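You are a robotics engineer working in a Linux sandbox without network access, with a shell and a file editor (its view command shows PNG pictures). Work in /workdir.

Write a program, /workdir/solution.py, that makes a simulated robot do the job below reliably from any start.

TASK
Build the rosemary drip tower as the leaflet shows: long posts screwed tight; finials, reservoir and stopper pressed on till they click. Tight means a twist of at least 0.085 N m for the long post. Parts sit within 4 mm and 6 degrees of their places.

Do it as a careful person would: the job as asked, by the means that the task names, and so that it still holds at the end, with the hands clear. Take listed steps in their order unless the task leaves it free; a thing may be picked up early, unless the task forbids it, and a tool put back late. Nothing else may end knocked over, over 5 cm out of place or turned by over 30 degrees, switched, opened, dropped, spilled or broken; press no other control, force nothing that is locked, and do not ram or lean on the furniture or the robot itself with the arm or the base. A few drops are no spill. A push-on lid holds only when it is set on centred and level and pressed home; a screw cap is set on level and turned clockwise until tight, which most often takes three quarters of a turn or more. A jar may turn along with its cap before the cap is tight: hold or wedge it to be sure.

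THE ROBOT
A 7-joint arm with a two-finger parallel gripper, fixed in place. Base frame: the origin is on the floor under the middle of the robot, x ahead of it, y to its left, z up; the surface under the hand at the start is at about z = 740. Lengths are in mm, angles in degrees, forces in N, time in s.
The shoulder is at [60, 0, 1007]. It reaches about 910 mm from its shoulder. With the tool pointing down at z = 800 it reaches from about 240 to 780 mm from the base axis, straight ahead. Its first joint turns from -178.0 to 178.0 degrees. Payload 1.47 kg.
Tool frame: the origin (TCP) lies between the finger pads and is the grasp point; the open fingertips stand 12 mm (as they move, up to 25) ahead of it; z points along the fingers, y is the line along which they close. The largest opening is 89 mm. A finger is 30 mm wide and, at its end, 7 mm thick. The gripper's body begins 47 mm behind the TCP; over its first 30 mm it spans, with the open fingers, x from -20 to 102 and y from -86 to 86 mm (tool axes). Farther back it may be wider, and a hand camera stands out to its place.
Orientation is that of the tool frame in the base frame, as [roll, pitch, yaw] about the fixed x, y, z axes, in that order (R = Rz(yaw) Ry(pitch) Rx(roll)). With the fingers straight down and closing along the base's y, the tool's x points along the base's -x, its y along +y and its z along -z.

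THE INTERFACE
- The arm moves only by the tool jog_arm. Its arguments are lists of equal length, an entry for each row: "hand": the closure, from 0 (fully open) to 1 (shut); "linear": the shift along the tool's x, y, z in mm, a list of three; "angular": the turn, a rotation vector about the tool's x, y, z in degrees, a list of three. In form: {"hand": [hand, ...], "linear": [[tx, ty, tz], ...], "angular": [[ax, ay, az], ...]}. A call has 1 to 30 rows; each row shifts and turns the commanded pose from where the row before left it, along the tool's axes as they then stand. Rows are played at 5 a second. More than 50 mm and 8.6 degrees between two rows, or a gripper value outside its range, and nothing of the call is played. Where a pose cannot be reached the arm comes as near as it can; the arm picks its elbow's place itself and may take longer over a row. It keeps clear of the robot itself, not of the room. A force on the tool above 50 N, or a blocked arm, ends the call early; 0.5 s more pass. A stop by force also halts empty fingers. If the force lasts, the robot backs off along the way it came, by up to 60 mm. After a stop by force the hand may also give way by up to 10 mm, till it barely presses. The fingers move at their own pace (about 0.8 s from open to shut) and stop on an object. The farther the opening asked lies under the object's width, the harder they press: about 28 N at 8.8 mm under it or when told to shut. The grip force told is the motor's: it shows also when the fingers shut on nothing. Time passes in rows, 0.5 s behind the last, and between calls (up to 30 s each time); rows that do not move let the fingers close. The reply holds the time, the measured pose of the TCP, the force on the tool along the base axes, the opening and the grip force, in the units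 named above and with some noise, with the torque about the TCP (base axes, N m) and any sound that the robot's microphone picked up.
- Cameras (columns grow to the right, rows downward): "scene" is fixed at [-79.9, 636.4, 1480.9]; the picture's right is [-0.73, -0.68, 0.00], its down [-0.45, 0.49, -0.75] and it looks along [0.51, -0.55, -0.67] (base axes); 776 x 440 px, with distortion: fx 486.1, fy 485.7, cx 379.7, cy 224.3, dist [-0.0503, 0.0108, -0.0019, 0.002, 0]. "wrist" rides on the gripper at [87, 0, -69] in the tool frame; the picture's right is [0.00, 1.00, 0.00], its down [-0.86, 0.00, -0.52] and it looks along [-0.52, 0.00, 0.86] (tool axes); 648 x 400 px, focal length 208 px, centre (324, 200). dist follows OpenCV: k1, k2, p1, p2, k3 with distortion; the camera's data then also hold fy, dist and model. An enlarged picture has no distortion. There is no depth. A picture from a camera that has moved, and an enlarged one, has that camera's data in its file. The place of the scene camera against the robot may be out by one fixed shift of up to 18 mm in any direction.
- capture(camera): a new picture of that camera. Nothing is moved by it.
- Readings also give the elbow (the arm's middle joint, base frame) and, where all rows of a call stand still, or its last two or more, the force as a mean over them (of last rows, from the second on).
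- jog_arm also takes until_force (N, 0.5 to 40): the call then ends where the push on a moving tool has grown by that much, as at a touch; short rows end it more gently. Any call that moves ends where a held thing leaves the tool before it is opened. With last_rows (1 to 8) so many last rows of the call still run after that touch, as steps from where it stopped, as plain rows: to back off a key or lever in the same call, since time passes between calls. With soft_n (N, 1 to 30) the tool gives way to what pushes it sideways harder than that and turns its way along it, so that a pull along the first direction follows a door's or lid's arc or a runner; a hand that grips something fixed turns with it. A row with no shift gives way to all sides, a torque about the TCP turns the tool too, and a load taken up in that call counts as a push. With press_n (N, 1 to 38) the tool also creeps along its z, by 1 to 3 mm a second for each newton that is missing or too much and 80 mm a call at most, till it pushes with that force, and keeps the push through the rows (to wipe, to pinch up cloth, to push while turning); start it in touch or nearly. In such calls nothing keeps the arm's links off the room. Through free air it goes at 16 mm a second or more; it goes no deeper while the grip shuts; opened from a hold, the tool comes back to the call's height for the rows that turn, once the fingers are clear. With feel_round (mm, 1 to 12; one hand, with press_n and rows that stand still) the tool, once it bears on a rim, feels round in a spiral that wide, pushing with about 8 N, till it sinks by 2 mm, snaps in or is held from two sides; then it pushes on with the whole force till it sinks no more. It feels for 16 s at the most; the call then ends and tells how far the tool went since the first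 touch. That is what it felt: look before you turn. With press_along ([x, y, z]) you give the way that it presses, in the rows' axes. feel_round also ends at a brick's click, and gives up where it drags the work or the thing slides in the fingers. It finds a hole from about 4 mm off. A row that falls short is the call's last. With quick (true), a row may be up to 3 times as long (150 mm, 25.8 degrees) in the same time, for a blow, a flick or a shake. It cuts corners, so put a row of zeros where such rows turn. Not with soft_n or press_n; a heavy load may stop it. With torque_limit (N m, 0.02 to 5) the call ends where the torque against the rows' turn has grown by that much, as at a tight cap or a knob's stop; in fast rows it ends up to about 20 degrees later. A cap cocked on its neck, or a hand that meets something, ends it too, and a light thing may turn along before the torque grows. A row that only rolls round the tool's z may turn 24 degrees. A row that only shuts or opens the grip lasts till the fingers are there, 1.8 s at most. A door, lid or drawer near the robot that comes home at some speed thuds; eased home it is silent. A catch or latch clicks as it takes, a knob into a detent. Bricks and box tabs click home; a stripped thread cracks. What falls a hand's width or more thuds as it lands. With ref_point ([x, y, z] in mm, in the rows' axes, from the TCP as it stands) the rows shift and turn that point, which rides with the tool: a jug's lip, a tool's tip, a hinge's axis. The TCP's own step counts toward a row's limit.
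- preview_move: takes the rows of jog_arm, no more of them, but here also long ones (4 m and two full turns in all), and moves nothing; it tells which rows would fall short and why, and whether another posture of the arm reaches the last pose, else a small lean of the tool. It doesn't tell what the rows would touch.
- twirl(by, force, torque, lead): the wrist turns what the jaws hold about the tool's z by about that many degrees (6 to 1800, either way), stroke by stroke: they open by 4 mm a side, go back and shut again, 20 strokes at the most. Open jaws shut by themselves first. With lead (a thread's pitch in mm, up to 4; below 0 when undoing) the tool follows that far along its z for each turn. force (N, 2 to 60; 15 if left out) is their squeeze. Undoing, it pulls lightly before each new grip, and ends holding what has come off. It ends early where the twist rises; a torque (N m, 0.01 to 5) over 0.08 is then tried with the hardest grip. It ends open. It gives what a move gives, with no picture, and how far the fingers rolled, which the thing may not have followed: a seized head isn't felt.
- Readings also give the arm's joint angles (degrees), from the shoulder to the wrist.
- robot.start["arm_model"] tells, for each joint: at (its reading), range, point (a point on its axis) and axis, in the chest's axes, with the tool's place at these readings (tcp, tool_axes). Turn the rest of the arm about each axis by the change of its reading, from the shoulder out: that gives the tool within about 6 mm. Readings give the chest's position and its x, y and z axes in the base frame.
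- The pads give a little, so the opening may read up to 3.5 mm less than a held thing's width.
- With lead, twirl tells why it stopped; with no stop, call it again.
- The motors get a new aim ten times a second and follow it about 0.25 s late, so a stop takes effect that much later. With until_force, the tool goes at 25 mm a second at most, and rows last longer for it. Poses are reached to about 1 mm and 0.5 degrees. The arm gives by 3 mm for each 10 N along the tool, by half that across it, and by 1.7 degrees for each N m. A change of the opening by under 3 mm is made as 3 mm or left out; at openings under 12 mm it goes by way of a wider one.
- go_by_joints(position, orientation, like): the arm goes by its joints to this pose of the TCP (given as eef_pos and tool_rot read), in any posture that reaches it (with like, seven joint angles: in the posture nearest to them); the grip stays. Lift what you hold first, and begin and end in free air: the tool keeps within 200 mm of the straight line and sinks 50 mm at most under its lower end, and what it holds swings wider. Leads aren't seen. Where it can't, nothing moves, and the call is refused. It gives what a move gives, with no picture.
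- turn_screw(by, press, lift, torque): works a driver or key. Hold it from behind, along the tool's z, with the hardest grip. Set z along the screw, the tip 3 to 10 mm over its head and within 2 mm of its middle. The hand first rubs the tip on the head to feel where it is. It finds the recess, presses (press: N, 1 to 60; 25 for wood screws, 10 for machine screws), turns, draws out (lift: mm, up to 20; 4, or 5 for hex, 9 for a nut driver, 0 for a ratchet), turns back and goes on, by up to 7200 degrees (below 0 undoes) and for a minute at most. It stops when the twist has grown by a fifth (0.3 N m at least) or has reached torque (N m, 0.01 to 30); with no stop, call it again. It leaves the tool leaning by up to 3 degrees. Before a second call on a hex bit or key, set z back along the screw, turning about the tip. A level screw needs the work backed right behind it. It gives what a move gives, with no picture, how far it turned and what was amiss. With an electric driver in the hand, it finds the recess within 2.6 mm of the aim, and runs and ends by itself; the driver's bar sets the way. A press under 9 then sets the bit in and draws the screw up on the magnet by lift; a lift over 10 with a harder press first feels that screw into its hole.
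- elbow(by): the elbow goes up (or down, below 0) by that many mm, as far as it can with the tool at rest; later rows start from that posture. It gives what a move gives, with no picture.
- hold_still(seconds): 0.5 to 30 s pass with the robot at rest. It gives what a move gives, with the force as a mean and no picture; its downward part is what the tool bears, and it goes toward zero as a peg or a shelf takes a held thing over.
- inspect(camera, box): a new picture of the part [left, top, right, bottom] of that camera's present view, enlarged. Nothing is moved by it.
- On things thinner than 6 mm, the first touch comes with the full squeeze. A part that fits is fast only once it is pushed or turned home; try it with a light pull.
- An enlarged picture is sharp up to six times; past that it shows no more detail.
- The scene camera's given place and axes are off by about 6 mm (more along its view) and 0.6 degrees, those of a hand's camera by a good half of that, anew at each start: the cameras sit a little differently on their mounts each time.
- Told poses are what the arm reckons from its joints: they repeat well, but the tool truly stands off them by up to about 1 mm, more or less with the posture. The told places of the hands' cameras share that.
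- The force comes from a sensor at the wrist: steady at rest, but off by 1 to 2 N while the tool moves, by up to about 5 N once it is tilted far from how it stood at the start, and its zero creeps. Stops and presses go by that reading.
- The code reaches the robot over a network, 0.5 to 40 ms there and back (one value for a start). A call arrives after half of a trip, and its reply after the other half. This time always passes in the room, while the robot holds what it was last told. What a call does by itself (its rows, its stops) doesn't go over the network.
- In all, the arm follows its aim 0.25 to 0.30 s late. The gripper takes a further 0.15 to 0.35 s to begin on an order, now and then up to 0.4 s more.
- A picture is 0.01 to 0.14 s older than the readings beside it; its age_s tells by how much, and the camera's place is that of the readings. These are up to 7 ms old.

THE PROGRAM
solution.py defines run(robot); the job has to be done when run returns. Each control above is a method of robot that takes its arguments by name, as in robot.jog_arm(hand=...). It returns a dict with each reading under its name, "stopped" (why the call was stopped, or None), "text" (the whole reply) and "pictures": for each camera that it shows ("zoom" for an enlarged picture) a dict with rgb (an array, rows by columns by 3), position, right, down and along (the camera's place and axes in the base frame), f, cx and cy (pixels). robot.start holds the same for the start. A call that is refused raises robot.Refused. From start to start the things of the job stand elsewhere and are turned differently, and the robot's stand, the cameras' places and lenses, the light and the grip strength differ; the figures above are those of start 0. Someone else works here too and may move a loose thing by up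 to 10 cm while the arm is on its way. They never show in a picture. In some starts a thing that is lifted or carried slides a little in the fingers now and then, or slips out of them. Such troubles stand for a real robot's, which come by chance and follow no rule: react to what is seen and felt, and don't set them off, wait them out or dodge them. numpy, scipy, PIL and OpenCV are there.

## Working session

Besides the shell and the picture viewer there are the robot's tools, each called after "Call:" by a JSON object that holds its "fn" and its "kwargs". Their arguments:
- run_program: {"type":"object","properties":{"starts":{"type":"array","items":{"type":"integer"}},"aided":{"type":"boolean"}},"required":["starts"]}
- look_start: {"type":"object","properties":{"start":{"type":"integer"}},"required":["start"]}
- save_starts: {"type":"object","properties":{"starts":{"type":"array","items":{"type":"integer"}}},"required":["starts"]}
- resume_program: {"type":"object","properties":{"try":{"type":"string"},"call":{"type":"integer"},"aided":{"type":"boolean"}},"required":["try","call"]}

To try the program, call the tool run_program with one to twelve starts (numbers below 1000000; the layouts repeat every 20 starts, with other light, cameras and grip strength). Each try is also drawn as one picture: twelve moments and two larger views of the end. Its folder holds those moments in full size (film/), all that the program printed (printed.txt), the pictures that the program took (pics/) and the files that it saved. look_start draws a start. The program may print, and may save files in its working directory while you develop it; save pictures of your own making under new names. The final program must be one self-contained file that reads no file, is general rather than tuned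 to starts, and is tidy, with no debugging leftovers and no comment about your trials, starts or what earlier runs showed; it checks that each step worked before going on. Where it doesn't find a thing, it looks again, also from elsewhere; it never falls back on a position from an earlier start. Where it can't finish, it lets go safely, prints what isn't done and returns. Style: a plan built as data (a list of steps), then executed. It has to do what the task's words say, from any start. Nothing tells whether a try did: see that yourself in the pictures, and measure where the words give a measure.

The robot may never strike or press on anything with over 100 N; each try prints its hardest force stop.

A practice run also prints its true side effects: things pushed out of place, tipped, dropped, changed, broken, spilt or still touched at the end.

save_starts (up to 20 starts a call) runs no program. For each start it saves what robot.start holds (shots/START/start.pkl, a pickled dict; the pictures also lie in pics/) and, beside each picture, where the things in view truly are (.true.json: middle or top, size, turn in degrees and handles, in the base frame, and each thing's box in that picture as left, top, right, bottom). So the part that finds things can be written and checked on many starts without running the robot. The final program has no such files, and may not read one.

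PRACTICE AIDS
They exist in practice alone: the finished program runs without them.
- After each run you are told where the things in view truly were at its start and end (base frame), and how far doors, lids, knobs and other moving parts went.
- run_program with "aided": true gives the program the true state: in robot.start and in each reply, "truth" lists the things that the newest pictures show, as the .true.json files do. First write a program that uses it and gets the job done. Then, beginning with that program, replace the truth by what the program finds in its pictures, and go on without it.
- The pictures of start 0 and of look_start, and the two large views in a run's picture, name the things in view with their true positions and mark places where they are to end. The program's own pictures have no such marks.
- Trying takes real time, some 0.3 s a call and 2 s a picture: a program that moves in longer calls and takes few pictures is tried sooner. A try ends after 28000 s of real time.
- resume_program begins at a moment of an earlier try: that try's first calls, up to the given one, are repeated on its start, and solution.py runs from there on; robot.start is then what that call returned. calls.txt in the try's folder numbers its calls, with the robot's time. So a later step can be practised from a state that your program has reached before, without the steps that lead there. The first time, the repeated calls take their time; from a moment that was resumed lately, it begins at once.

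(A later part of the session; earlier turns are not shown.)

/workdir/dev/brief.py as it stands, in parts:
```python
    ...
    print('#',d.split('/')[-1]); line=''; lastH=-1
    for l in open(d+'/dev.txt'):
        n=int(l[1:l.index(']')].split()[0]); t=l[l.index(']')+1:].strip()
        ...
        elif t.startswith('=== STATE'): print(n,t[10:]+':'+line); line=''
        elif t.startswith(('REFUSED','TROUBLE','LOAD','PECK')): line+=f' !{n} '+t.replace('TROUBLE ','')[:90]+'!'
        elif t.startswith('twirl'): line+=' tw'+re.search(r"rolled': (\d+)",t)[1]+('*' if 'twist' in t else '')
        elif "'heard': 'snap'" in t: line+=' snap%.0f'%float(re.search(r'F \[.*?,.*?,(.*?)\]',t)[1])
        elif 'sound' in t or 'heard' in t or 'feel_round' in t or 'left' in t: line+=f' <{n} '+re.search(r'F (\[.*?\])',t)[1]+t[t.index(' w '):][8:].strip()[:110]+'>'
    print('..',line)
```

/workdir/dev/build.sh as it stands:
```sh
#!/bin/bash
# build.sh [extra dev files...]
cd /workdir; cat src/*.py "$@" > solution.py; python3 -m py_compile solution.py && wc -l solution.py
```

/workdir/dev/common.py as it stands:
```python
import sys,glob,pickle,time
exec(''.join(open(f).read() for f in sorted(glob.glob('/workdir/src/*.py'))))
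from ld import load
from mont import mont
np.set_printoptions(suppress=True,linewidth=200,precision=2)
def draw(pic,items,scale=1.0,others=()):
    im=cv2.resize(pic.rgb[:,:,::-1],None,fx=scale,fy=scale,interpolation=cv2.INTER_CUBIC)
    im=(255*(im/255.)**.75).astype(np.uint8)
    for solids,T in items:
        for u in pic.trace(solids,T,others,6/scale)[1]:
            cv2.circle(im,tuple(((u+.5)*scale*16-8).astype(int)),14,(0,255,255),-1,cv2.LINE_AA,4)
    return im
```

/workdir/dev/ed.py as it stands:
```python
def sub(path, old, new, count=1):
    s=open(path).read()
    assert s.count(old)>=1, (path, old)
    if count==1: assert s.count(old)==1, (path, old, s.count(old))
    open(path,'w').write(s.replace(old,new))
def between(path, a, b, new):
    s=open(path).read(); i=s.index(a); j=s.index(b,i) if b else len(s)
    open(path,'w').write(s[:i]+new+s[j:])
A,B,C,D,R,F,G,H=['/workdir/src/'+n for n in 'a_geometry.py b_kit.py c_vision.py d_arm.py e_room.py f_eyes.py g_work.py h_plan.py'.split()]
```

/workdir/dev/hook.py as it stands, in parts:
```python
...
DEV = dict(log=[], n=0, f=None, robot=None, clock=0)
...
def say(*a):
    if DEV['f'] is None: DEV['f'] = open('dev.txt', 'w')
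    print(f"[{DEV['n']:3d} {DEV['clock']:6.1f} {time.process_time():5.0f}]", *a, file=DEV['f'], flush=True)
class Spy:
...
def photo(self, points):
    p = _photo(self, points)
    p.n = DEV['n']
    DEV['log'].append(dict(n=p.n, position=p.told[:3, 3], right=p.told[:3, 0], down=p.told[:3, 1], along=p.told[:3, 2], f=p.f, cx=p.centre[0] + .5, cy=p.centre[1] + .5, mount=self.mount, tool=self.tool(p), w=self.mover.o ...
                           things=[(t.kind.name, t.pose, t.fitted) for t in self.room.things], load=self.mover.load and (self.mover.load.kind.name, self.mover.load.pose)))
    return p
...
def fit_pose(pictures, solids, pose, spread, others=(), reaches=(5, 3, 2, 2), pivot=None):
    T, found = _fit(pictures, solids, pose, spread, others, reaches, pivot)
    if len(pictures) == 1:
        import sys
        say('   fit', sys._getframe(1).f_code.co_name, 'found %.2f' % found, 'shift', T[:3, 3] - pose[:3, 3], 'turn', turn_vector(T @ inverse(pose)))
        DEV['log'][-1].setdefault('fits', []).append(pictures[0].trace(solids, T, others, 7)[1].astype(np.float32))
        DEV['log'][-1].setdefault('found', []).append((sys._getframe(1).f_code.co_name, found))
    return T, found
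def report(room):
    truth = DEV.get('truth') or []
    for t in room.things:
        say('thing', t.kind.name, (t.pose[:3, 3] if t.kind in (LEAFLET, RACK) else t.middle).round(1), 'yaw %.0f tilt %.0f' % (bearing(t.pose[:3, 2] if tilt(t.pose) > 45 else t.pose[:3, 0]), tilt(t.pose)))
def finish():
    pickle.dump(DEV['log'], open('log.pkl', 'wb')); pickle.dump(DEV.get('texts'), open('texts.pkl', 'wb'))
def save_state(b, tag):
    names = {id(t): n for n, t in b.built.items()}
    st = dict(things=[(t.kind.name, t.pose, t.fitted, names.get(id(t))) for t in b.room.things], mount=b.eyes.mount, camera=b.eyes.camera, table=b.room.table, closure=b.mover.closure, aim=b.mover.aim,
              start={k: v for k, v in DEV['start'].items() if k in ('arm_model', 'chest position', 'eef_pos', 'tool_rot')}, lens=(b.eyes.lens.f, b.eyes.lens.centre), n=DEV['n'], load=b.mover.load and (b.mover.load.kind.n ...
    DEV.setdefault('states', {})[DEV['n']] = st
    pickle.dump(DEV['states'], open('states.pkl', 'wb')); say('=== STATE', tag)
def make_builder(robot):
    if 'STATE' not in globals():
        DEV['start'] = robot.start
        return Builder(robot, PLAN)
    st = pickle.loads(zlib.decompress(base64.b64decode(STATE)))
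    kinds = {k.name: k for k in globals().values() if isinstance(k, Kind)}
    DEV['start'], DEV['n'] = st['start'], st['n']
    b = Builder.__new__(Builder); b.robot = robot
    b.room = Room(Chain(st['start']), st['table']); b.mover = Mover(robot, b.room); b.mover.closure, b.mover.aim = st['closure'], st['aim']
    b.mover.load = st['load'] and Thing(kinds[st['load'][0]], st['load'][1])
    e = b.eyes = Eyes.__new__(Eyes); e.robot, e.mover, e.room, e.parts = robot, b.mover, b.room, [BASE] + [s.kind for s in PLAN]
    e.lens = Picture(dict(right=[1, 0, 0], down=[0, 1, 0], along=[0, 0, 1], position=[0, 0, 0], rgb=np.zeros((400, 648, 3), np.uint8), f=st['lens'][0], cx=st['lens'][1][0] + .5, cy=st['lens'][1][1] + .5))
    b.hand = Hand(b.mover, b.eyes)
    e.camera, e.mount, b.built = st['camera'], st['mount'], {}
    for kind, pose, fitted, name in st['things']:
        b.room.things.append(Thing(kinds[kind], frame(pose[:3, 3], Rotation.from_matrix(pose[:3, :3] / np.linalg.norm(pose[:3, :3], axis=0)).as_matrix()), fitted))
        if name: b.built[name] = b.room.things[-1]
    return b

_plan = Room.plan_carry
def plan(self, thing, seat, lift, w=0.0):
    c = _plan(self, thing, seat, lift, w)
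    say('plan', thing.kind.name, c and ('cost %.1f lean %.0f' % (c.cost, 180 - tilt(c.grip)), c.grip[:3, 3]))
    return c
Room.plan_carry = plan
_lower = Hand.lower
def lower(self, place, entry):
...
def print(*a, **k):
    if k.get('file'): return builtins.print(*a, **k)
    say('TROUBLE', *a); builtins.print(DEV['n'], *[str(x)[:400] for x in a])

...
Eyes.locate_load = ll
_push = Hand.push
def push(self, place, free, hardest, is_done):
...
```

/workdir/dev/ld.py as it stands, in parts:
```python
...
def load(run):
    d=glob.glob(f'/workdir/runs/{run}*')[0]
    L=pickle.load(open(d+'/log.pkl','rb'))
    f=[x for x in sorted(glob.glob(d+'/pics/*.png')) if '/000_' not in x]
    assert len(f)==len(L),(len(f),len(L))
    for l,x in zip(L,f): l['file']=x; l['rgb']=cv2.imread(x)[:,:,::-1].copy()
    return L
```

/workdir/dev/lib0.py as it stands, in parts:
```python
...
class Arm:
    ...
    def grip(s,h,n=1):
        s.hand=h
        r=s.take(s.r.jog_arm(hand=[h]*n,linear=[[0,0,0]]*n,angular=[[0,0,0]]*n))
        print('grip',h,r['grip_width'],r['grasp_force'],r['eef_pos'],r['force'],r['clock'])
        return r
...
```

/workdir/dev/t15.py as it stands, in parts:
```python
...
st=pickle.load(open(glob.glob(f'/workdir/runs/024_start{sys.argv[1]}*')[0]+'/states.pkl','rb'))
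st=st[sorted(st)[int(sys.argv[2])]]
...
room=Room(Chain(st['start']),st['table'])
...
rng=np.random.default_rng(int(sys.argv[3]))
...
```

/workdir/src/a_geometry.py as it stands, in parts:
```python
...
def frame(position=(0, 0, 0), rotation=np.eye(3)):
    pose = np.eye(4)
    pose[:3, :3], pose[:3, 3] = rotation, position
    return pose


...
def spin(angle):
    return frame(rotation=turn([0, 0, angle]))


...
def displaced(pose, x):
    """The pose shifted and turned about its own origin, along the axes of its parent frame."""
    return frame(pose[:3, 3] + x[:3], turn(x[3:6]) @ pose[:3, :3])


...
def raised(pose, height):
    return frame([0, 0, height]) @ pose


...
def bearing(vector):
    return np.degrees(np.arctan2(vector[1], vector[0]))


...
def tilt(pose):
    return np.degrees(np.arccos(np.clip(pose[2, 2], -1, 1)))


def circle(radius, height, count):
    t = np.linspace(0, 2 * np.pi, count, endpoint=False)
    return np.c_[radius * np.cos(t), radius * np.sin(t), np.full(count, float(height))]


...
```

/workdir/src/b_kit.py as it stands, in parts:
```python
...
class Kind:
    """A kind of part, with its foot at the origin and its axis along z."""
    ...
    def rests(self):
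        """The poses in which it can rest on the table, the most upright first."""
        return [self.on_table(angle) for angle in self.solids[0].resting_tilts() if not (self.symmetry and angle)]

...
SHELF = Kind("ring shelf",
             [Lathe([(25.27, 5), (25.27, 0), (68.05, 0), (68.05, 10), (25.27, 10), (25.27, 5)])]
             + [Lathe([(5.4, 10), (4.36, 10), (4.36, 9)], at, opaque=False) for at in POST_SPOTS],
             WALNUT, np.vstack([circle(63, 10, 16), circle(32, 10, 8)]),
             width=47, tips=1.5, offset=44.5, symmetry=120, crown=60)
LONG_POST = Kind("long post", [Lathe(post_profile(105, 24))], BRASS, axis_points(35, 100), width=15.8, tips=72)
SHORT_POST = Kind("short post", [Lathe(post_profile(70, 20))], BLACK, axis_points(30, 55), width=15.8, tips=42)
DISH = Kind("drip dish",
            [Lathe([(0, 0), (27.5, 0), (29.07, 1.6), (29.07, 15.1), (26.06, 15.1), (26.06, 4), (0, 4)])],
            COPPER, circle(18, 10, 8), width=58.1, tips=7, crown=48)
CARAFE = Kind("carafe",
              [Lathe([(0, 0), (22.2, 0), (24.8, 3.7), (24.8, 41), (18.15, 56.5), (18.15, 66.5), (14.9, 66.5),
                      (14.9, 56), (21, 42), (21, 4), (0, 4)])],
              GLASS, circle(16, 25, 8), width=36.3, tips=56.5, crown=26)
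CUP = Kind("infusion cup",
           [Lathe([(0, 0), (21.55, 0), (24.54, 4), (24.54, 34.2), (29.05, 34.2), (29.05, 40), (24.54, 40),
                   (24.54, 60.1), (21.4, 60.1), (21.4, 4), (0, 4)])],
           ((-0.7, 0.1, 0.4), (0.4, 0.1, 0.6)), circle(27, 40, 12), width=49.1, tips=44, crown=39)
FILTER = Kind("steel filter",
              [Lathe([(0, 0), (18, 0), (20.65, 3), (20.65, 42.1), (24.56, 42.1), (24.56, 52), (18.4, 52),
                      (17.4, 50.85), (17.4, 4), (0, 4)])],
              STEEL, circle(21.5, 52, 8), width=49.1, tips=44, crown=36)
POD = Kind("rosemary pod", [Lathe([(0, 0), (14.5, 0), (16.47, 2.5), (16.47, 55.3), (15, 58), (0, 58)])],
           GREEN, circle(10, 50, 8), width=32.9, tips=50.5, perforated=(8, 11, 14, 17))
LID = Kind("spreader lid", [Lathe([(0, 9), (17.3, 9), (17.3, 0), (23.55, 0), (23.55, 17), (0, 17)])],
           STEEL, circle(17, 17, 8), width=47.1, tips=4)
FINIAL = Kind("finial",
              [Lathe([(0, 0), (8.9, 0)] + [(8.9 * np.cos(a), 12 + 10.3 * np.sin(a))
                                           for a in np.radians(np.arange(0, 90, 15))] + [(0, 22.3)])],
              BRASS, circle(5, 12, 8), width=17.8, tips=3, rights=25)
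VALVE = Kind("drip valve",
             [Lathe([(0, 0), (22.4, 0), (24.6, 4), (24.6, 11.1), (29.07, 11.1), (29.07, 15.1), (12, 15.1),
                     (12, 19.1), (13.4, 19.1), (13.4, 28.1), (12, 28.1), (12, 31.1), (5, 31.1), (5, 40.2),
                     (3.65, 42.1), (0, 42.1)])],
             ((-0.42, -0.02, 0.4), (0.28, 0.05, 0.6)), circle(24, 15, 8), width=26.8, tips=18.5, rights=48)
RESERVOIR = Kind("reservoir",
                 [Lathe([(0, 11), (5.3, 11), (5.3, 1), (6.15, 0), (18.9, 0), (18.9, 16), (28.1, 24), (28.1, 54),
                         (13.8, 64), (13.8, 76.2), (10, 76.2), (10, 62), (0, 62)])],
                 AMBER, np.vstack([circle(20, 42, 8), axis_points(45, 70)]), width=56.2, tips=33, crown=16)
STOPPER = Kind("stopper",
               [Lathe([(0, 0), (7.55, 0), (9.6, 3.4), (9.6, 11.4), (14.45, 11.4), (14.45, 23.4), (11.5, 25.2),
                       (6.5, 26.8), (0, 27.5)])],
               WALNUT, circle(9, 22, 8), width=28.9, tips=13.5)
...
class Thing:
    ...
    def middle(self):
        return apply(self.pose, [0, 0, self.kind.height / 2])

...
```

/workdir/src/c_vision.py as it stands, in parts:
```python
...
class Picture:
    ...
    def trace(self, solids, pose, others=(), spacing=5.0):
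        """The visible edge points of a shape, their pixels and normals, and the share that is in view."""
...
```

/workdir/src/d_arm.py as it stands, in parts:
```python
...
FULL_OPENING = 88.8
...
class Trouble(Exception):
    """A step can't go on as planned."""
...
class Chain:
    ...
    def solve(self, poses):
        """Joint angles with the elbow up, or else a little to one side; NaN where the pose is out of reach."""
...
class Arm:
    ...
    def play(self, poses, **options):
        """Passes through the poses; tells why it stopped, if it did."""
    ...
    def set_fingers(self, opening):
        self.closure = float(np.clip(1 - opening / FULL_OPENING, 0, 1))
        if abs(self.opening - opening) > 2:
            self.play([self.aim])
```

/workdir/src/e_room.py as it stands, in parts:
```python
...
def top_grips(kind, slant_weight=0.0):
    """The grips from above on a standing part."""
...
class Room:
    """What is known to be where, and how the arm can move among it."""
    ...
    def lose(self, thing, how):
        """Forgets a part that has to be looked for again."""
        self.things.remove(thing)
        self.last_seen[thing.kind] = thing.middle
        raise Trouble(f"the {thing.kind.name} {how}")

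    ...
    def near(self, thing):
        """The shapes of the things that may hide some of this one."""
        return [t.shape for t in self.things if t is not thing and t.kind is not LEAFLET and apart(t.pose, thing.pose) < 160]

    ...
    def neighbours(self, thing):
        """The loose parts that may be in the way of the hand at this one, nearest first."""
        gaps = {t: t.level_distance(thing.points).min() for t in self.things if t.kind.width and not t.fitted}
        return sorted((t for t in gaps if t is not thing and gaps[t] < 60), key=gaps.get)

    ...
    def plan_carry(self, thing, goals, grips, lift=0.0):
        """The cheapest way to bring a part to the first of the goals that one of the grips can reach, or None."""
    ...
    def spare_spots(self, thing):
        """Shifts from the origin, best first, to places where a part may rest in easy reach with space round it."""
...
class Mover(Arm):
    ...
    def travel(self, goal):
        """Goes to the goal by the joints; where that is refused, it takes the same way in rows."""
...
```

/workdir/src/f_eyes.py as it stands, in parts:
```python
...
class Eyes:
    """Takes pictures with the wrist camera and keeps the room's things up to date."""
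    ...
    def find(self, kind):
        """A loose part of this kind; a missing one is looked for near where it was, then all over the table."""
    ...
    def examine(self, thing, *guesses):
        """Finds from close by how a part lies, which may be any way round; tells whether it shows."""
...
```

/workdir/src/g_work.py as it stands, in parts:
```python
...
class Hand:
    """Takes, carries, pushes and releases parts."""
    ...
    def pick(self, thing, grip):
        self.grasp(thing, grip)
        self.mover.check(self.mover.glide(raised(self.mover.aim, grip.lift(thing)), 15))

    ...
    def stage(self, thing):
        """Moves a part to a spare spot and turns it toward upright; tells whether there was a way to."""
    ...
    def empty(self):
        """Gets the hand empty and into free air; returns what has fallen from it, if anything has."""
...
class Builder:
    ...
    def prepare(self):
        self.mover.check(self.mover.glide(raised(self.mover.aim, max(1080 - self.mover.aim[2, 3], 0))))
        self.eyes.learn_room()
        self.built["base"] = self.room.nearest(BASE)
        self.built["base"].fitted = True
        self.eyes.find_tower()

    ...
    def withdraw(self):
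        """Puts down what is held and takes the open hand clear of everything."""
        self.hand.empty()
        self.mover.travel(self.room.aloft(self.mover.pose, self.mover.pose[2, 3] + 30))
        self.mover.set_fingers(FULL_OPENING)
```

```bash
cd /workdir/dev
python3 - <<'E'
from ed import *
K='/workdir/dev/hook.py'
between(K,'_plan = Room.plan_carry','_lower = Hand.lower','''_plan = Room.plan_carry
def plan(self, thing, goals, grips, lift=0.0):
    c = _plan(self, thing, goals, grips, lift)
    if grips: say('plan', thing.kind.name, c and ('cost %.1f lean %.0f' % (c.cost, 180 - tilt(c.grip.pose)), c.grip.pose[:3, 3], 'tilt %.0f->%.0f' % (tilt(thing.pose), tilt(goals[0]))))
    return c
Room.plan_carry = plan
''')
between(K,'_push = Hand.push',None,'''def desc(t): return '%s %s tilt %.0f dir %.0f' % (t.kind.name, t.middle.round(0), tilt(t.pose), bearing(t.pose[:, 2]))
def truth_near(t):
    T = [(np.linalg.norm(np.array(x['middle']) - t.middle), x['name'], x['middle']) for x in DEV.get('truth') or [] if 'middle' in x and t.kind.name.split()[-1] in x['name']]
    return ('off %.1f' % min(T)[0], min(T)[2]) if T else ''
_ex = Eyes.examine
def ex(self, thing, *g):
    before = desc(thing); DEV['best'] = 0; r = _ex(self, thing, *g)
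    say('EXAMINE', r, '%.2f' % DEV['best'], before, '->', desc(thing)[len(thing.kind.name):], truth_near(thing))
    for l in DEV['log'][-2:]: l['examined'] = (thing.kind.name, thing.pose, r)
    for l, p in zip(DEV['log'][-2:], DEV['pics'][-2:]): l['fits'] = [p.trace(thing.kind.solids, thing.pose, self.room.near(thing), 7)[1].astype(np.float32)]
    return r
Eyes.examine = ex
_se = Eyes.search
def se(self, pictures, kind, around):
    say('SEARCH', kind.name, around.round(0), len(pictures))
    DEV['log'][-1]['search'] = (kind.name, around, [p.n for p in pictures], self.room.table, [(t.kind.name, t.pose, t.fitted) for t in self.room.things])
    return _se(self, pictures, kind, around)
Eyes.search = se
def drop(b, over, rng, speed=20, lean=0):
    """own test: lets the held part fall while the hand moves"""
    m = b.mover
    d = circle(speed, 0, 12)[rng.integers(12)]
    goal = displaced(over, np.r_[0, 0, 0, circle(lean, 0, 12)[rng.integers(12)]])
    if np.isnan(b.room.chain.solve([frame(-4 * d) @ goal])).any(): goal, d = over, 0 * d
    m.travel(frame(-4 * d) @ goal)
    m.closure = float(1 - (m.grip.span + 14) / FULL_OPENING)
    m.play([frame(k * d) @ m.aim for k in range(1, 6)])
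    m.play([m.aim] * 3); m.set_fingers(0)
    say('DROPPED', m.load.kind.name)
    raise Trouble('test drop')
''')
sub(K,'''    p.n = DEV['n']
''','''    p.n = DEV['n']; DEV['pics'] = DEV.get('pics', [])[-3:] + [p]
''')
sub(K,'''    if len(pictures) == 1:
''','''    DEV['best'] = max(DEV.get('best', 0), found * (len(reaches) == 5))
    if len(pictures) == 1:
''')
sub(K,"b.mover.load = st['load'] and Thing(kinds[st['load'][0]], st['load'][1])","")
sub('/workdir/dev/brief.py',"('REFUSED','TROUBLE','LOAD','PECK')","('TROUBLE','LOAD','PECK','EXAMINE','SEARCH')")
sub('/workdir/dev/brief.py',"[:90]","[:130]")
sub('/workdir/dev/brief.py',"elif 'sound' in t or 'heard' in t or 'feel_round' in t or 'left' in t:","elif 'feel_round' in t:")
E
cat > r4.py <<'E'

GROUPS = [[LONG_POST, CUP, FINIAL, LID], [FILTER, SHORT_POST, STOPPER, DISH], [POD, VALVE, CARAFE, FINIAL], [RESERVOIR, LID, DISH, LONG_POST], [STOPPER, CARAFE, VALVE, POD], [FINIAL, FILTER, CUP, SHELF]]
def run(robot):
    seed = int(abs(robot.start['eef_pos'][0] * 10 + robot.start['eef_pos'][1] * 70)); rng = np.random.default_rng(seed)
    robot = Spy(robot)
    try:
        b = make_builder(robot); m = b.mover
        b.prepare(); report(b.room); save_state(b, 'prepared')
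        kinds = [k for k in GROUPS[int(abs(np.linalg.norm(b.built['base'].pose[:2, 3]))) % 6]] if 0 else list(rng.choice(sum(GROUPS, []), 5, replace=False))
        for kind in kinds:
            dropped = False
            for _ in range(9):
                try:
                    if m.load or m.opening < 3: b.hand.empty()
                    thing = b.eyes.find(kind)
                    if tilt(thing.pose) > 3:
                        if not any(b.hand.stage(t) for t in [thing] + b.room.neighbours(thing)): print('CANT STAGE', desc(thing)); break
                    elif not dropped:
                        spot = b.room.spare_spots(thing)[0] @ kind.rests[0]
                        carry = b.room.plan_carry(thing, [spot], top_grips(kind))
                        b.hand.pick(thing, carry.grip); dropped = True
                        drop(b, raised(spot @ spin(carry.turn) @ carry.grip.pose, rng.uniform(85, 200)), rng, 15, rng.choice([0, 25, 40]))
                    else:
                        ok = b.eyes.examine(thing)
                        if ok and tilt(thing.pose) < 3: say('TROUBLE OK', desc(thing)); break
                        if not ok: b.room.lose(thing, 'not there')
                except Missing as e: print('FAILED', e); break
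                except (Trouble, robot.Refused) as e:
                    say('TROUBLE', e); b.hand.empty()
            else: print('GAVE UP', kind.name)
            save_state(b, kind.name); finish()
        b.withdraw()
    except Exception:
        print(traceback.format_exc()[-500:])
    finish()
E
cd ..; dev/build.sh dev/hook.py dev/r4.py; python3 - <<'E'
import json; print(json.load(open('/workdir/shots/0/pics/000_scene.true.json'))[:1] if 1 else '')
E
```

```text
2020 solution.pyTraceback (most recent call last):
  File "<stdin>", line 1, in <module>
KeyError: slice(None, 1, None)
```

```bash
cd /workdir; head -c 500 shots/0/pics/000_scene.true.json; grep -n "truth" dev/t*.py | head -5; grep -o "DEV\['truth'\].*" dev/hook.py | head; python3 - <<'E'
import pickle,glob
for d in sorted(glob.glob('/workdir/runs/0[01]*/log.pkl'))[::-1]:
    L=pickle.load(open(d,'rb'))
    t=[l.get('truth') for l in L if l.get('truth')]
    if t: print(d,type(t[0]),str(t[0])[:400]); break
E
```

```text
{"time_s": 0.0, "things": [{"name": "tower base", "centre": [478.0, 42.0, 757.0], "size": [166.0, 166.0, 35.0], "yaw": -88.0, "tilt": 0, "foot_top_z": [740.0, 775.0], "box": [343, 196, 417, 251]}, {"name": "short post", "centre": [494.0, 400.0, 791.0], "size": [16.0, 16.0, 90.0], "yaw": -87.0, "tilt": 0, "foot_top_z": [746.0, 836.0], "box": [233, 281, 249, 312]}, {"name": "short post", "centre": [497.0, 345.0, 791.0], "size": [16.0, 16.0, 90.0], "yaw": -87.0, "tilt": 0, "foot_top_z": [746.0, 836dev/t7.py:11:        for t in l['truth']: tr[(names.get(t['name'],t['name']),*t['centre'][:2])]=t
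DEV['truth'] = r['truth']
/workdir/runs/009_start39/log.pkl <class 'list'> [{'name': 'tower base', 'centre': [443.0, 442.0, 757.0], 'size': [166.0, 166.0, 35.0], 'yaw': -42.0, 'tilt': 0, 'foot_top_z': [740.0, 775.0]}, {'name': 'short post', 'centre': [320.0, 671.0, 791.0], 'size': [16.0, 16.0, 90.0], 'yaw': -52.0, 'tilt': 0, 'foot_top_z': [746.0, 836.0]}, {'name': 'short post', 'centre': [354.0, 628.0, 791.0], 'size': [16.0, 16.0, 90.0], 'yaw': -52.0, 'tilt': 0, 'foot_to
```

```bash
cd /workdir/dev; python3 - <<'E'
from ed import *
between('/workdir/dev/hook.py','def truth_near','_ex = ','''def truth_near(t):
    T = [(np.linalg.norm(np.array(x['centre']) - t.middle), x['tilt'], x['centre']) for x in DEV.get('truth') or [] if t.kind.name.split()[-1] in x['name']]
    return 'TRUE off %.1f tilt %s' % min(T)[:2] if T else ''
''')
E
cd ..; dev/build.sh dev/hook.py dev/r4.py
```

```text
2020 solution.py
```

Call:
{"fn": "run_program", "kwargs": {"starts": [10,11,12,13], "aided": true}}

```text
start 10: the program ran to its end; ended at 537 s after 295 calls; force stops 0; side effects: none; picture: runs/025_start10/film.png
truly, at the start (base frame, mm): tower base middle [488.0, 384.0, 757.0], turned -44.0 degrees; short post middle [250.0, 568.0, 791.0], turned -30.0 degrees; short post middle [298.0, 540.0, 791.0], turned -30.0 degrees; short post middle [346.0, 513.0, 791.0], turned -30.0 degrees; ring shelf middle [672.0, 251.0, 745.0], turned 144.0 degrees; ring shelf middle [830.0, 146.0, 745.0], turned 145.0 degrees; drip dish middle [243.0, 750.0, 747.0], turned 119.0 degrees; small carafe middle [231.0, 363.0, 773.0], turned 24.0 degrees; infusion cup middle [152.0, 493.0, 770.0], turned 59.0 degrees; steel filter middle [126.0, 637.0, 766.0], turned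 -26.0 degrees; rosemary pod middle [299.0, 275.0, 769.0], turned -161.0 degrees; spreader lid middle [298.0, 411.0, 748.0], turned -99.0 degrees; drip valve middle [617.0, 87.0, 761.0], turned 17.0 degrees; long post middle [277.0, 614.0, 810.0], turned -30.0 degrees; finial middle [190.0, 416.0, 751.0], turned 148.0 degrees; long post middle [325.0, 587.0, 810.0], turned -30.0 degrees
truly, at the end (base frame, mm): drip dish middle [-85.0, 638.0, 747.0], turned 176.0 degrees; small carafe middle [231.0, 363.0, 773.0], turned 24.0 degrees; infusion cup middle [152.0, 493.0, 770.0], turned 59.0 degrees; steel filter middle [34.0, 545.0, 766.0], turned 9.0 degrees; finial middle [190.0, 416.0, 751.0], turned 148.0 degrees; finial middle [366.0, 708.0, 751.0], turned 138.0 degrees; amber reservoir middle [530.0, 156.0, 768.0], turned 93.0 degrees; post block middle [311.0, 564.0, 752.0], turned -30.0 degrees

start 11: the program ran to its end; ended at 345 s after 183 calls; force stops 0; side effects: dt dish is still touched; picture: runs/025_start11/film.png
truly, at the start (base frame, mm): tower base middle [353.0, 393.0, 757.0], turned -46.0 degrees; short post middle [201.0, 670.0, 791.0], turned -44.0 degrees; short post middle [241.0, 631.0, 791.0], turned -44.0 degrees; short post middle [280.0, 593.0, 791.0], turned -44.0 degrees; ring shelf middle [545.0, 320.0, 745.0], turned -53.0 degrees; ring shelf middle [654.0, 202.0, 745.0], turned -45.0 degrees; drip dish middle [111.0, 776.0, 747.0], turned -103.0 degrees; small carafe middle [61.0, 692.0, 773.0], turned -119.0 degrees; infusion cup middle [102.0, 461.0, 770.0], turned 148.0 degrees; steel filter middle [234.0, 293.0, 766.0], turned 149.0 degrees; rosemary pod middle [207.0, 485.0, 769.0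], turned 129.0 degrees; spreader lid middle [396.0, 151.0, 748.0], turned 161.0 degrees; drip valve middle [560.0, 90.0, 761.0], turned -25.0 degrees; long post middle [239.0, 709.0, 810.0], turned -44.0 degrees; finial middle [77.0, 597.0, 751.0], turned -29.0 degrees; long post middle [278.0, 670.0, 810.0], turned -44.0 degrees
truly, at the end (base frame, mm): tower base middle [353.0, 393.0, 757.0], turned -46.0 degrees; short post middle [201.0, 670.0, 791.0], turned -44.0 degrees; short post middle [241.0, 631.0, 791.0], turned -44.0 degrees; short post middle [280.0, 593.0, 791.0], turned -44.0 degrees; ring shelf middle [545.0, 320.0, 745.0], turned -53.0 degrees; ring shelf middle [654.0, 202.0, 745.0], turned -45.0 degrees; drip dish middle [-76.0, 606.0, 880.0], turned 73.0 degrees; small carafe middle [61.0, 692.0, 773.0], turned -119.0 degrees; infusion cup middle [102.0, 461.0, 770.0], turned 148.0 degrees; steel filter middle [234.0, 293.0, 766.0], turned 149.0 degrees; rosemary pod middle [207.0, 485.0, 769.0], turned 129.0 degrees; drip valve middle [560.0, 90.0, 761.0], turned -25.0 degrees; long post middle [239.0, 709.0, 810.0], turned -44.0 degrees; finial middle [77.0, 597.0, 751.0], turned -29.0 degrees; long post middle [278.0, 670.0, 810.0], turned -44.0 degrees; long post middle [318.0, 632.0, 810.0], turned -44.0 degrees
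178 ed(goal @ grip.pose, lift))
    ~~~~~~~~~~~~^^^^^^^^^^^^^^^^^^^^^^^^^^^^^^^^
  File "solution.py", line 1201, in travel
    self.check(self.glide(poses[0]) or self.play(list(poses[1:])))
    ~~~~~~~~~~^^^^^^^^^^^^^^^^^^^^^^^^^^^^^^^^^^^^^^^^^^^^^^^^^^^^
  File "solution.py", line 1187, in check
    raise Trouble(f"the arm was stopped: {stopped}")
<run_path>.Trouble: the arm was stopped: stopped in

start 12: the program ran to its end; ended at 1031 s after 429 calls; force stops 0; side effects: none; picture: runs/025_start12/film.png
truly, at the start (base frame, mm): tower base middle [341.0, 510.0, 757.0], turned 144.0 degrees; short post middle [164.0, 692.0, 791.0], turned -38.0 degrees; short post middle [207.0, 658.0, 791.0], turned -38.0 degrees; short post middle [251.0, 625.0, 791.0], turned -38.0 degrees; ring shelf middle [499.0, 318.0, 745.0], turned -125.0 degrees; ring shelf middle [711.0, 150.0, 745.0], turned -156.0 degrees; drip dish middle [-21.0, 683.0, 747.0], turned -18.0 degrees; small carafe middle [137.0, 609.0, 773.0], turned 84.0 degrees; infusion cup middle [20.0, 554.0, 770.0], turned 124.0 degrees; steel filter middle [194.0, 431.0, 766.0], turned -129.0 degrees; rosemary pod middle [441.0, 79.0, 769.0], turned -3.0 degrees; spreader lid middle [299.0, 285.0, 748.0], turned -3.0 degrees; drip valve middle [585.0, 220.0, 761.0], turned -38.0 degrees; long post middle [197.0, 734.0, 810.0], turned -38.0 degrees; finial middle [122.0, 766.0, 751.0], turned -116.0 degrees; long post middle [240.0, 701.0, 810.0], turned -38.0 degrees
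truly, at the end (base frame, mm): tower base middle [341.0, 510.0, 757.0], turned 144.0 degrees; short post middle [164.0, 692.0, 791.0], turned -38.0 degrees; short post middle [207.0, 658.0, 791.0], turned -38.0 degrees; short post middle [251.0, 625.0, 791.0], turned -38.0 degrees; ring shelf middle [499.0, 318.0, 745.0], turned -125.0 degrees; ring shelf middle [711.0, 150.0, 745.0], turned -156.0 degrees; drip dish middle [-21.0, 683.0, 747.0], turned -18.0 degrees; small carafe middle [189.0, 524.0, 773.0], turned 85.0 degrees; infusion cup middle [-3.0, 551.0, 770.0], turned -105.0 degrees; steel filter middle [194.0, 431.0, 766.0], turned -129.0 degrees; rosemary pod middle [607.0, -55.0, 769.0], turned -174.0 degrees; spreader lid middle [446.0, 20.0, 748.0], turned -141.0 degrees; drip valve middle [585.0, 220.0, 761.0], turned -38.0 degrees; long post middle [197.0, 734.0, 810.0], turned -38.0 degrees; finial middle [122.0, 766.0, 751.0], turned -116.0 degrees; long post middle [240.0, 701.0, 810.0], turned -38.0 degrees
160 FAILED no stopper can be found
423 FAILED no stopper can be found

start 13: the program ran to its end; ended at 616 s after 323 calls; force stops 0; side effects: none; picture: runs/025_start13/film.png
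truly, at the start (base frame, mm): tower base middle [328.0, 357.0, 757.0], turned -42.0 degrees; short post middle [215.0, 587.0, 791.0], turned -41.0 degrees; short post middle [257.0, 551.0, 791.0], turned -41.0 degrees; short post middle [298.0, 515.0, 791.0], turned -41.0 degrees; ring shelf middle [550.0, 193.0, 745.0], turned -50.0 degrees; ring shelf middle [756.0, 114.0, 745.0], turned -127.0 degrees; drip dish middle [101.0, 578.0, 747.0], turned -60.0 degrees; small carafe middle [383.0, 711.0, 773.0], turned 144.0 degrees; infusion cup middle [-11.0, 550.0, 770.0], turned -61.0 degrees; steel filter middle [99.0, 431.0, 766.0], turned -159.0 degrees; rosemary pod middle [363.0, 169.0, 769.0], turned -27.0 degrees; spreader lid middle [456.0, 113.0, 748.0], turned 89.0 degrees; drip valve middle [524.0, 433.0, 761.0], turned -171.0 degrees; long post middle [251.0, 627.0, 810.0], turned -41.0 degrees; finial middle [166.0, 323.0, 751.0], turned 60.0 degrees; long post middle [292.0, 591.0, 810.0], turned -41.0 degrees
truly, at the end (base frame, mm): tower base middle [328.0, 357.0, 757.0], turned -42.0 degrees; short post middle [215.0, 587.0, 791.0], turned -41.0 degrees; short post middle [257.0, 551.0, 791.0], turned -41.0 degrees; short post middle [472.0, 322.0, 785.0], turned 25.0 degrees; ring shelf middle [550.0, 193.0, 745.0], turned -50.0 degrees; ring shelf middle [756.0, 114.0, 745.0], turned -127.0 degrees; drip dish middle [101.0, 578.0, 747.0], turned -60.0 degrees; small carafe middle [383.0, 711.0, 773.0], turned 144.0 degrees; infusion cup middle [-84.0, 609.0, 770.0], turned -178.0 degrees; steel filter middle [99.0, 431.0, 766.0], turned -159.0 degrees; rosemary pod middle [650.0, -100.0, 769.0], turned 26.0 degrees; spreader lid middle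 [456.0, 113.0, 748.0], turned 89.0 degrees; drip valve middle [502.0, 478.0, 761.0], turned -177.0 degrees; long post middle [251.0, 628.0, 810.0], turned -41.0 degrees; finial middle [-30.0, 496.0, 751.0], turned 68.0 degrees; long post middle [292.0, 591.0, 810.0], turned -41.0 degrees
```

```bash
cd /workdir/dev; python3 brief.py 025 47 | sed 's/ \(!\)/\n    \1/g' | cut -c1-200 | grep -v "test drop"
```

```text
# 025_start10
78 drip dish: P.91
    !70 SEARCH drip dish [-50. 657. 876.] 3!
    !74 EXAMINE True 0.92 drip dish [-85. 624. 748.] tilt 180 dir 0 ->  [-84. 622. 748.] tilt 0 dir 0 TRUE off 1.0 tilt 0!
    !78 EXAMINE True 0.92 drip dish [-84. 622. 748.] tilt 0 dir 0 ->  [-84. 622. 748.] tilt 0 dir 0 TRUE off 0.9 tilt 0!
    !78 OK drip dish [-84. 622. 748.] tilt 0 dir 0!
153 stopper: c0.0/0 P.86
    !104 SEARCH stopper [643. -76. 940.] 3!
    !112 EXAMINE True 0.89 stopper [ 692. -110.  754.] tilt 59 dir -30 ->  [ 692. -111.  754.] tilt 59 dir -24! noplan c1.5/60 P.92 H.99 H.97 s19.6 c7.2/45 P.68(0.9 1.9 -0.0|0 0 -7) H.99 H.99 s20.2
    !153 EXAMINE True 0.88 stopper [636. -97. 754.] tilt 0 dir 0 ->  [635. -95. 754.] tilt 0 dir 0!
    !153 OK stopper [635. -95. 754.] tilt 0 dir 0!
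227 steel filter: c0.0/0 P.87
    !179 SEARCH steel filter [ 57. 561. 864.] 3!
    !183 EXAMINE True 0.77 steel filter [ 91. 613. 766.] tilt 180 dir 0 ->  [ 92. 612. 766.] tilt 180 dir 147! noplan c12.9/120 P.86 H.89 H.89 s19.1 c14.7/45 P.72 H.74 H.75 s19.9
    !227 EXAMINE True 0.85 steel filter [ 34. 545. 766.] tilt 0 dir 0 ->  [ 35. 545. 766.] tilt 0 dir 0 TRUE off 0.8 tilt 0!
    !227 OK steel filter [ 35. 545. 766.] tilt 0 dir 0!
259 spreader lid: c0.0/0 P.98
    !251 SEARCH spreader lid [334. 415. 889.] 3!
    !255 EXAMINE True 0.97 spreader lid [257. 489. 748.] tilt 0 dir 0 ->  [258. 488. 748.] tilt 0 dir 0 TRUE off 1.9 tilt 180!
    !259 EXAMINE True 0.97 spreader lid [258. 488. 748.] tilt 0 dir 0 ->  [258. 488. 748.] tilt 0 dir 0 TRUE off 1.9 tilt 180!
    !259 OK spreader lid [258. 488. 748.] tilt 0 dir 0!
291 drip dish: c0.0/0 P.89
    !283 SEARCH drip dish [-64. 645. 929.] 3!
    !287 EXAMINE True 0.91 drip dish [-85. 640. 748.] tilt 180 dir 0 ->  [-84. 638. 748.] tilt 0 dir 0 TRUE off 1.0 tilt 0!
    !291 EXAMINE True 0.93 drip dish [-84. 638. 748.] tilt 0 dir 0 ->  [-84. 638. 748.] tilt 0 dir 0 TRUE off 1.0 tilt 0!
    !291 OK drip dish [-84. 638. 748.] tilt 0 dir 0!
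.. 
# 025_start11Traceback (most recent call last):
  File "/workdir/dev/brief.py", line 7, in <module>
    n=int(l[1:l.index(']')].split()[0]); t=l[l.index(']')+1:].strip()
              ~~~~~~~^^^^^
ValueError: substring not found
```

```bash
cd /workdir/dev; sed -i "s/    for l in open(d+'\/dev.txt'):/    for l in open(d+'\/dev.txt'):\n        if l[0]!='[' or ']' not in l: continue/" brief.py; for s in 11 12 13; do python3 brief.py 025_start$s 47 | sed 's/ \(!\)/\n    \1/g' | cut -c1-200 | grep -v "test drop\|OK\|SEARCH" | uniq; done
```

```text
# 025_start11
..  P.86
    !74 EXAMINE False 0.51 drip dish [-91. 589. 748.] tilt 180 dir 0 ->  [-91. 589. 748.] tilt 180 dir 0 TRUE off 0.9 tilt 0!
    !100 EXAMINE True 0.65 drip dish [-90. 589. 748.] tilt 180 dir 0 ->  [-90. 589. 748.] tilt 180 dir -141 TRUE off 0.7 tilt 0! noplan c15.2/120 P.31
    !104 the drip dish isn't where it was!
    !118 EXAMINE True 0.65 drip dish [-90. 589. 748.] tilt 180 dir 0 ->  [-90. 589. 750.] tilt 180 dir -117 TRUE off 3.4 tilt 0! noplan c14.9/120 P.52 H.50 H.49 s21.2 c16.8/60 P.06
    !146 the drip dish isn't where it was!
    !159 EXAMINE True 0.67 drip dish [-37. 580. 748.] tilt 180 dir 0 ->  [-37. 581. 751.] tilt 180 dir 173 TRUE off 3.7 tilt 0! noplan c15.0/120 P.52 H.52
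    !173 the arm was stopped: stopped in row 6: the arm was blocked (arm near the robot's body); the commanded pose is now the measured one! H.49
    !178 ed(goal @ grip.pose, lift))!
# 025_start12
160 stopper: P.82
    !74 EXAMINE False 0.33 stopper [536. 265. 754.] tilt 59 dir 120 ->  [536. 265. 754.] tilt 59 dir 120!
    !78 EXAMINE False 0.40 stopper [484. 255. 754.] tilt 59 dir 75 ->  [484. 255. 754.] tilt 59 dir 75!
    !82 EXAMINE False 0.39 stopper [514. 255. 754.] tilt 59 dir 105 ->  [514. 255. 754.] tilt 59 dir 105!
    !86 EXAMINE False 0.32 stopper [528. 259. 754.] tilt 59 dir 105 ->  [528. 259. 754.] tilt 59 dir 105!
    !90 EXAMINE False 0.36 stopper [550. 261. 754.] tilt 59 dir 135 ->  [550. 261. 754.] tilt 59 dir 135!
    !94 EXAMINE False 0.27 stopper [738. 165. 766.] tilt 60 dir -85 ->  [738. 165. 766.] tilt 60 dir -85!
    !114 EXAMINE False 0.00 stopper [585. 782. 754.] tilt 59 dir 60 ->  [585. 782. 754.] tilt 59 dir 60!
    !118 EXAMINE False 0.51 stopper [447. 275. 754.] tilt 90 dir 45 ->  [447. 275. 754.] tilt 90 dir 45!
    !142 EXAMINE False 0.44 stopper [734. 214. 754.] tilt 90 dir -105 ->  [734. 214. 754.] tilt 90 dir -105!
    !149 EXAMINE False 0.36 stopper [ 12. 686. 754.] tilt 90 dir 180 ->  [ 12. 686. 754.] tilt 90 dir 180!
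    !156 EXAMINE False 0.35 stopper [721. 217. 754.] tilt 90 dir -105 ->  [721. 217. 754.] tilt 90 dir -105!
    !160 EXAMINE False 0.34 stopper [766. 171. 750.] tilt 30 dir -180 ->  [766. 171. 750.] tilt 30 dir -180!
    !160 FAILED no stopper can be found!
192 spreader lid: c0.0/0 P.98
    !188 EXAMINE True 0.99 spreader lid [445.  22. 748.] tilt 0 dir 0 ->  [445.  20. 748.] tilt 0 dir 0 TRUE off 1.2 tilt 180!
    !192 EXAMINE True 0.97 spreader lid [445.  20. 748.] tilt 0 dir 0 ->  [445.  21. 748.] tilt 0 dir 0 TRUE off 1.3 tilt 180!
272 rosemary pod: c0.0/0 P.81
    !223 EXAMINE True 0.86 rosemary pod [629. 131. 756.] tilt 90 dir -75 ->  [629. 130. 756.] tilt 90 dir -77 TRUE off 1.1 tilt 90! noplan c0.9/90 P.85 H.87
    !231 LOAD [ 1.6  0.2 -0.1 -0.  -0.1 -0.1]! H.93 s20.2 c15.6/75 P.88 H.91
    !248 LOAD [ 1.5 -0.1 -0.1  0.  -0.3  0.2]! H.92 s21.2
    !272 EXAMINE True 0.87 rosemary pod [607. -54. 769.] tilt 0 dir 0 ->  [606. -54. 769.] tilt 0 dir 0 TRUE off 1.2 tilt 0!
341 infusion cup: c0.0/0 P.90
    !300 EXAMINE False 0.37 infusion cup [198. 684. 768.] tilt 82 dir 150 ->  [198. 684. 768.] tilt 82 dir 150 TRUE off 181.5 tilt 82!
    !304 EXAMINE False 0.35 infusion cup [172. 692. 768.] tilt 82 dir -45 ->  [172. 692. 768.] tilt 82 dir -45 TRUE off 157.5 tilt 82!
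    !308 EXAMINE False 0.36 infusion cup [139. 717. 768.] tilt 82 dir -45 ->  [139. 717. 768.] tilt 82 dir -45 TRUE off 137.4 tilt 82!
    !312 EXAMINE False 0.33 infusion cup [180. 707. 768.] tilt 82 dir -45 ->  [180. 707. 768.] tilt 82 dir -45 TRUE off 169.8 tilt 82!
    !316 EXAMINE True 0.84 infusion cup [ 18. 656. 768.] tilt 82 dir -120 ->  [ 19. 649. 768.] tilt 82 dir 49 TRUE off 0.9 tilt 82! c16.7/60 P.87 H.78 H.91 s20.9
    !341 EXAMINE True 0.93 infusion cup [ -3. 552. 770.] tilt 0 dir 0 ->  [ -4. 551. 770.] tilt 0 dir 0 TRUE off 1.5 tilt 0!
423 stopper:
    !352 EXAMINE False 0.36 stopper [537. 266. 754.] tilt 59 dir 120 ->  [537. 266. 754.] tilt 59 dir 120!
    !356 EXAMINE False 0.41 stopper [483. 255. 754.] tilt 59 dir 75 ->  [483. 255. 754.] tilt 59 dir 75!
    !360 EXAMINE False 0.38 stopper [522. 255. 754.] tilt 59 dir 105 ->  [522. 255. 754.] tilt 59 dir 105!
    !364 EXAMINE False 0.36 stopper [501. 253. 754.] tilt 59 dir 90 ->  [501. 253. 754.] tilt 59 dir 90!
    !368 EXAMINE False 0.46 stopper [551. 261. 754.] tilt 59 dir 135 ->  [551. 261. 754.] tilt 59 dir 135!
    !372 EXAMINE False 0.25 stopper [735. 165. 769.] tilt 59 dir -86 ->  [735. 165. 769.] tilt 59 dir -86!
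    !392 EXAMINE False 0.00 stopper [587. 778. 754.] tilt 59 dir 60 ->  [587. 778. 754.] tilt 59 dir 60!
    !396 EXAMINE False 0.43 stopper [448. 275. 754.] tilt 90 dir 45 ->  [448. 275. 754.] tilt 90 dir 45!
    !400 EXAMINE False 0.36 stopper [ -4. 711. 754.] tilt 90 dir -120 ->  [ -4. 711. 754.] tilt 90 dir -120!
    !423 EXAMINE False 0.36 stopper [668. 112. 754.] tilt 76 dir -135 ->  [668. 112. 754.] tilt 76 dir -135!
    !423 FAILED no stopper can be found!
.. 
# 025_start13
103 short post: P.86
    !74 EXAMINE True 0.84 short post [247. 561. 785.] tilt 0 dir 0 ->  [256. 552. 791.] tilt 0 dir 0 TRUE off 1.4 tilt 0!
    !78 EXAMINE True 0.76 short post [440. 325. 748.] tilt 90 dir -150 ->  [438. 328. 748.] tilt 90 dir -144 TRUE off 1.8 tilt 90! c15.7/45 P.70 H.62 H.87 s20.4
    !103 EXAMINE True 0.78 short post [473. 321. 785.] tilt 0 dir 0 ->  [473. 323. 785.] tilt 0 dir 0 TRUE off 0.9 tilt 0!
196 infusion cup: c0.0/0 P.87
    !133 EXAMINE True 0.72 infusion cup [ 81. 703. 770.] tilt 180 dir 0 ->  [ 82. 703. 770.] tilt 180 dir -171 TRUE off 1.0 tilt 180! noplan c14.0/135 P.85 H.66 H.85 s19.1 c18.8/75 P.23
    !155 the infusion cup isn't where it was!
    !170 EXAMINE True 0.80 infusion cup [-114.  623.  768.] tilt 82 dir 105 ->  [-115.  623.  768.] tilt 82 dir 108 TRUE off 2.0 tilt 83! c19.3/75 P.60 H.77 H.83 s19.6
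    !196 EXAMINE True 0.82 infusion cup [-83. 609. 770.] tilt 0 dir 0 ->  [-83. 610. 770.] tilt 0 dir 0 TRUE off 0.8 tilt 0!
228 finial: c0.2/5 P.62
    !224 EXAMINE True 0.92 finial [-29. 496. 751.] tilt 0 dir 0 ->  [-29. 496. 751.] tilt 0 dir 0 TRUE off 1.3 tilt 0!
    !228 EXAMINE True 0.90 finial [-29. 496. 751.] tilt 0 dir 0 ->  [-29. 496. 751.] tilt 0 dir 0 TRUE off 1.2 tilt 0!
284 rosemary pod: c0.1/0 P.79
    !260 EXAMINE True 0.82 rosemary pod [660.  71. 756.] tilt 90 dir -90 ->  [662.  71. 756.] tilt 90 dir -94 TRUE off 0.5 tilt 90! c11.8/60 P.84 H.82 H.87 s20.5
    !284 EXAMINE True 0.87 rosemary pod [ 650. -101.  769.] tilt 0 dir 0 ->  [ 650. -100.  769.] tilt 0 dir 0 TRUE off 0.4 tilt 0!
316 drip valve: c0.0/0 P.87
    !312 EXAMINE True 0.86 drip valve [502. 479. 761.] tilt 0 dir 0 ->  [502. 478. 761.] tilt 0 dir 0 TRUE off 0.4 tilt 0!
    !316 EXAMINE True 0.85 drip valve [502. 478. 761.] tilt 0 dir 0 ->  [502. 478. 761.] tilt 0 dir 0 TRUE off 0.3 tilt 0!
.. 
```

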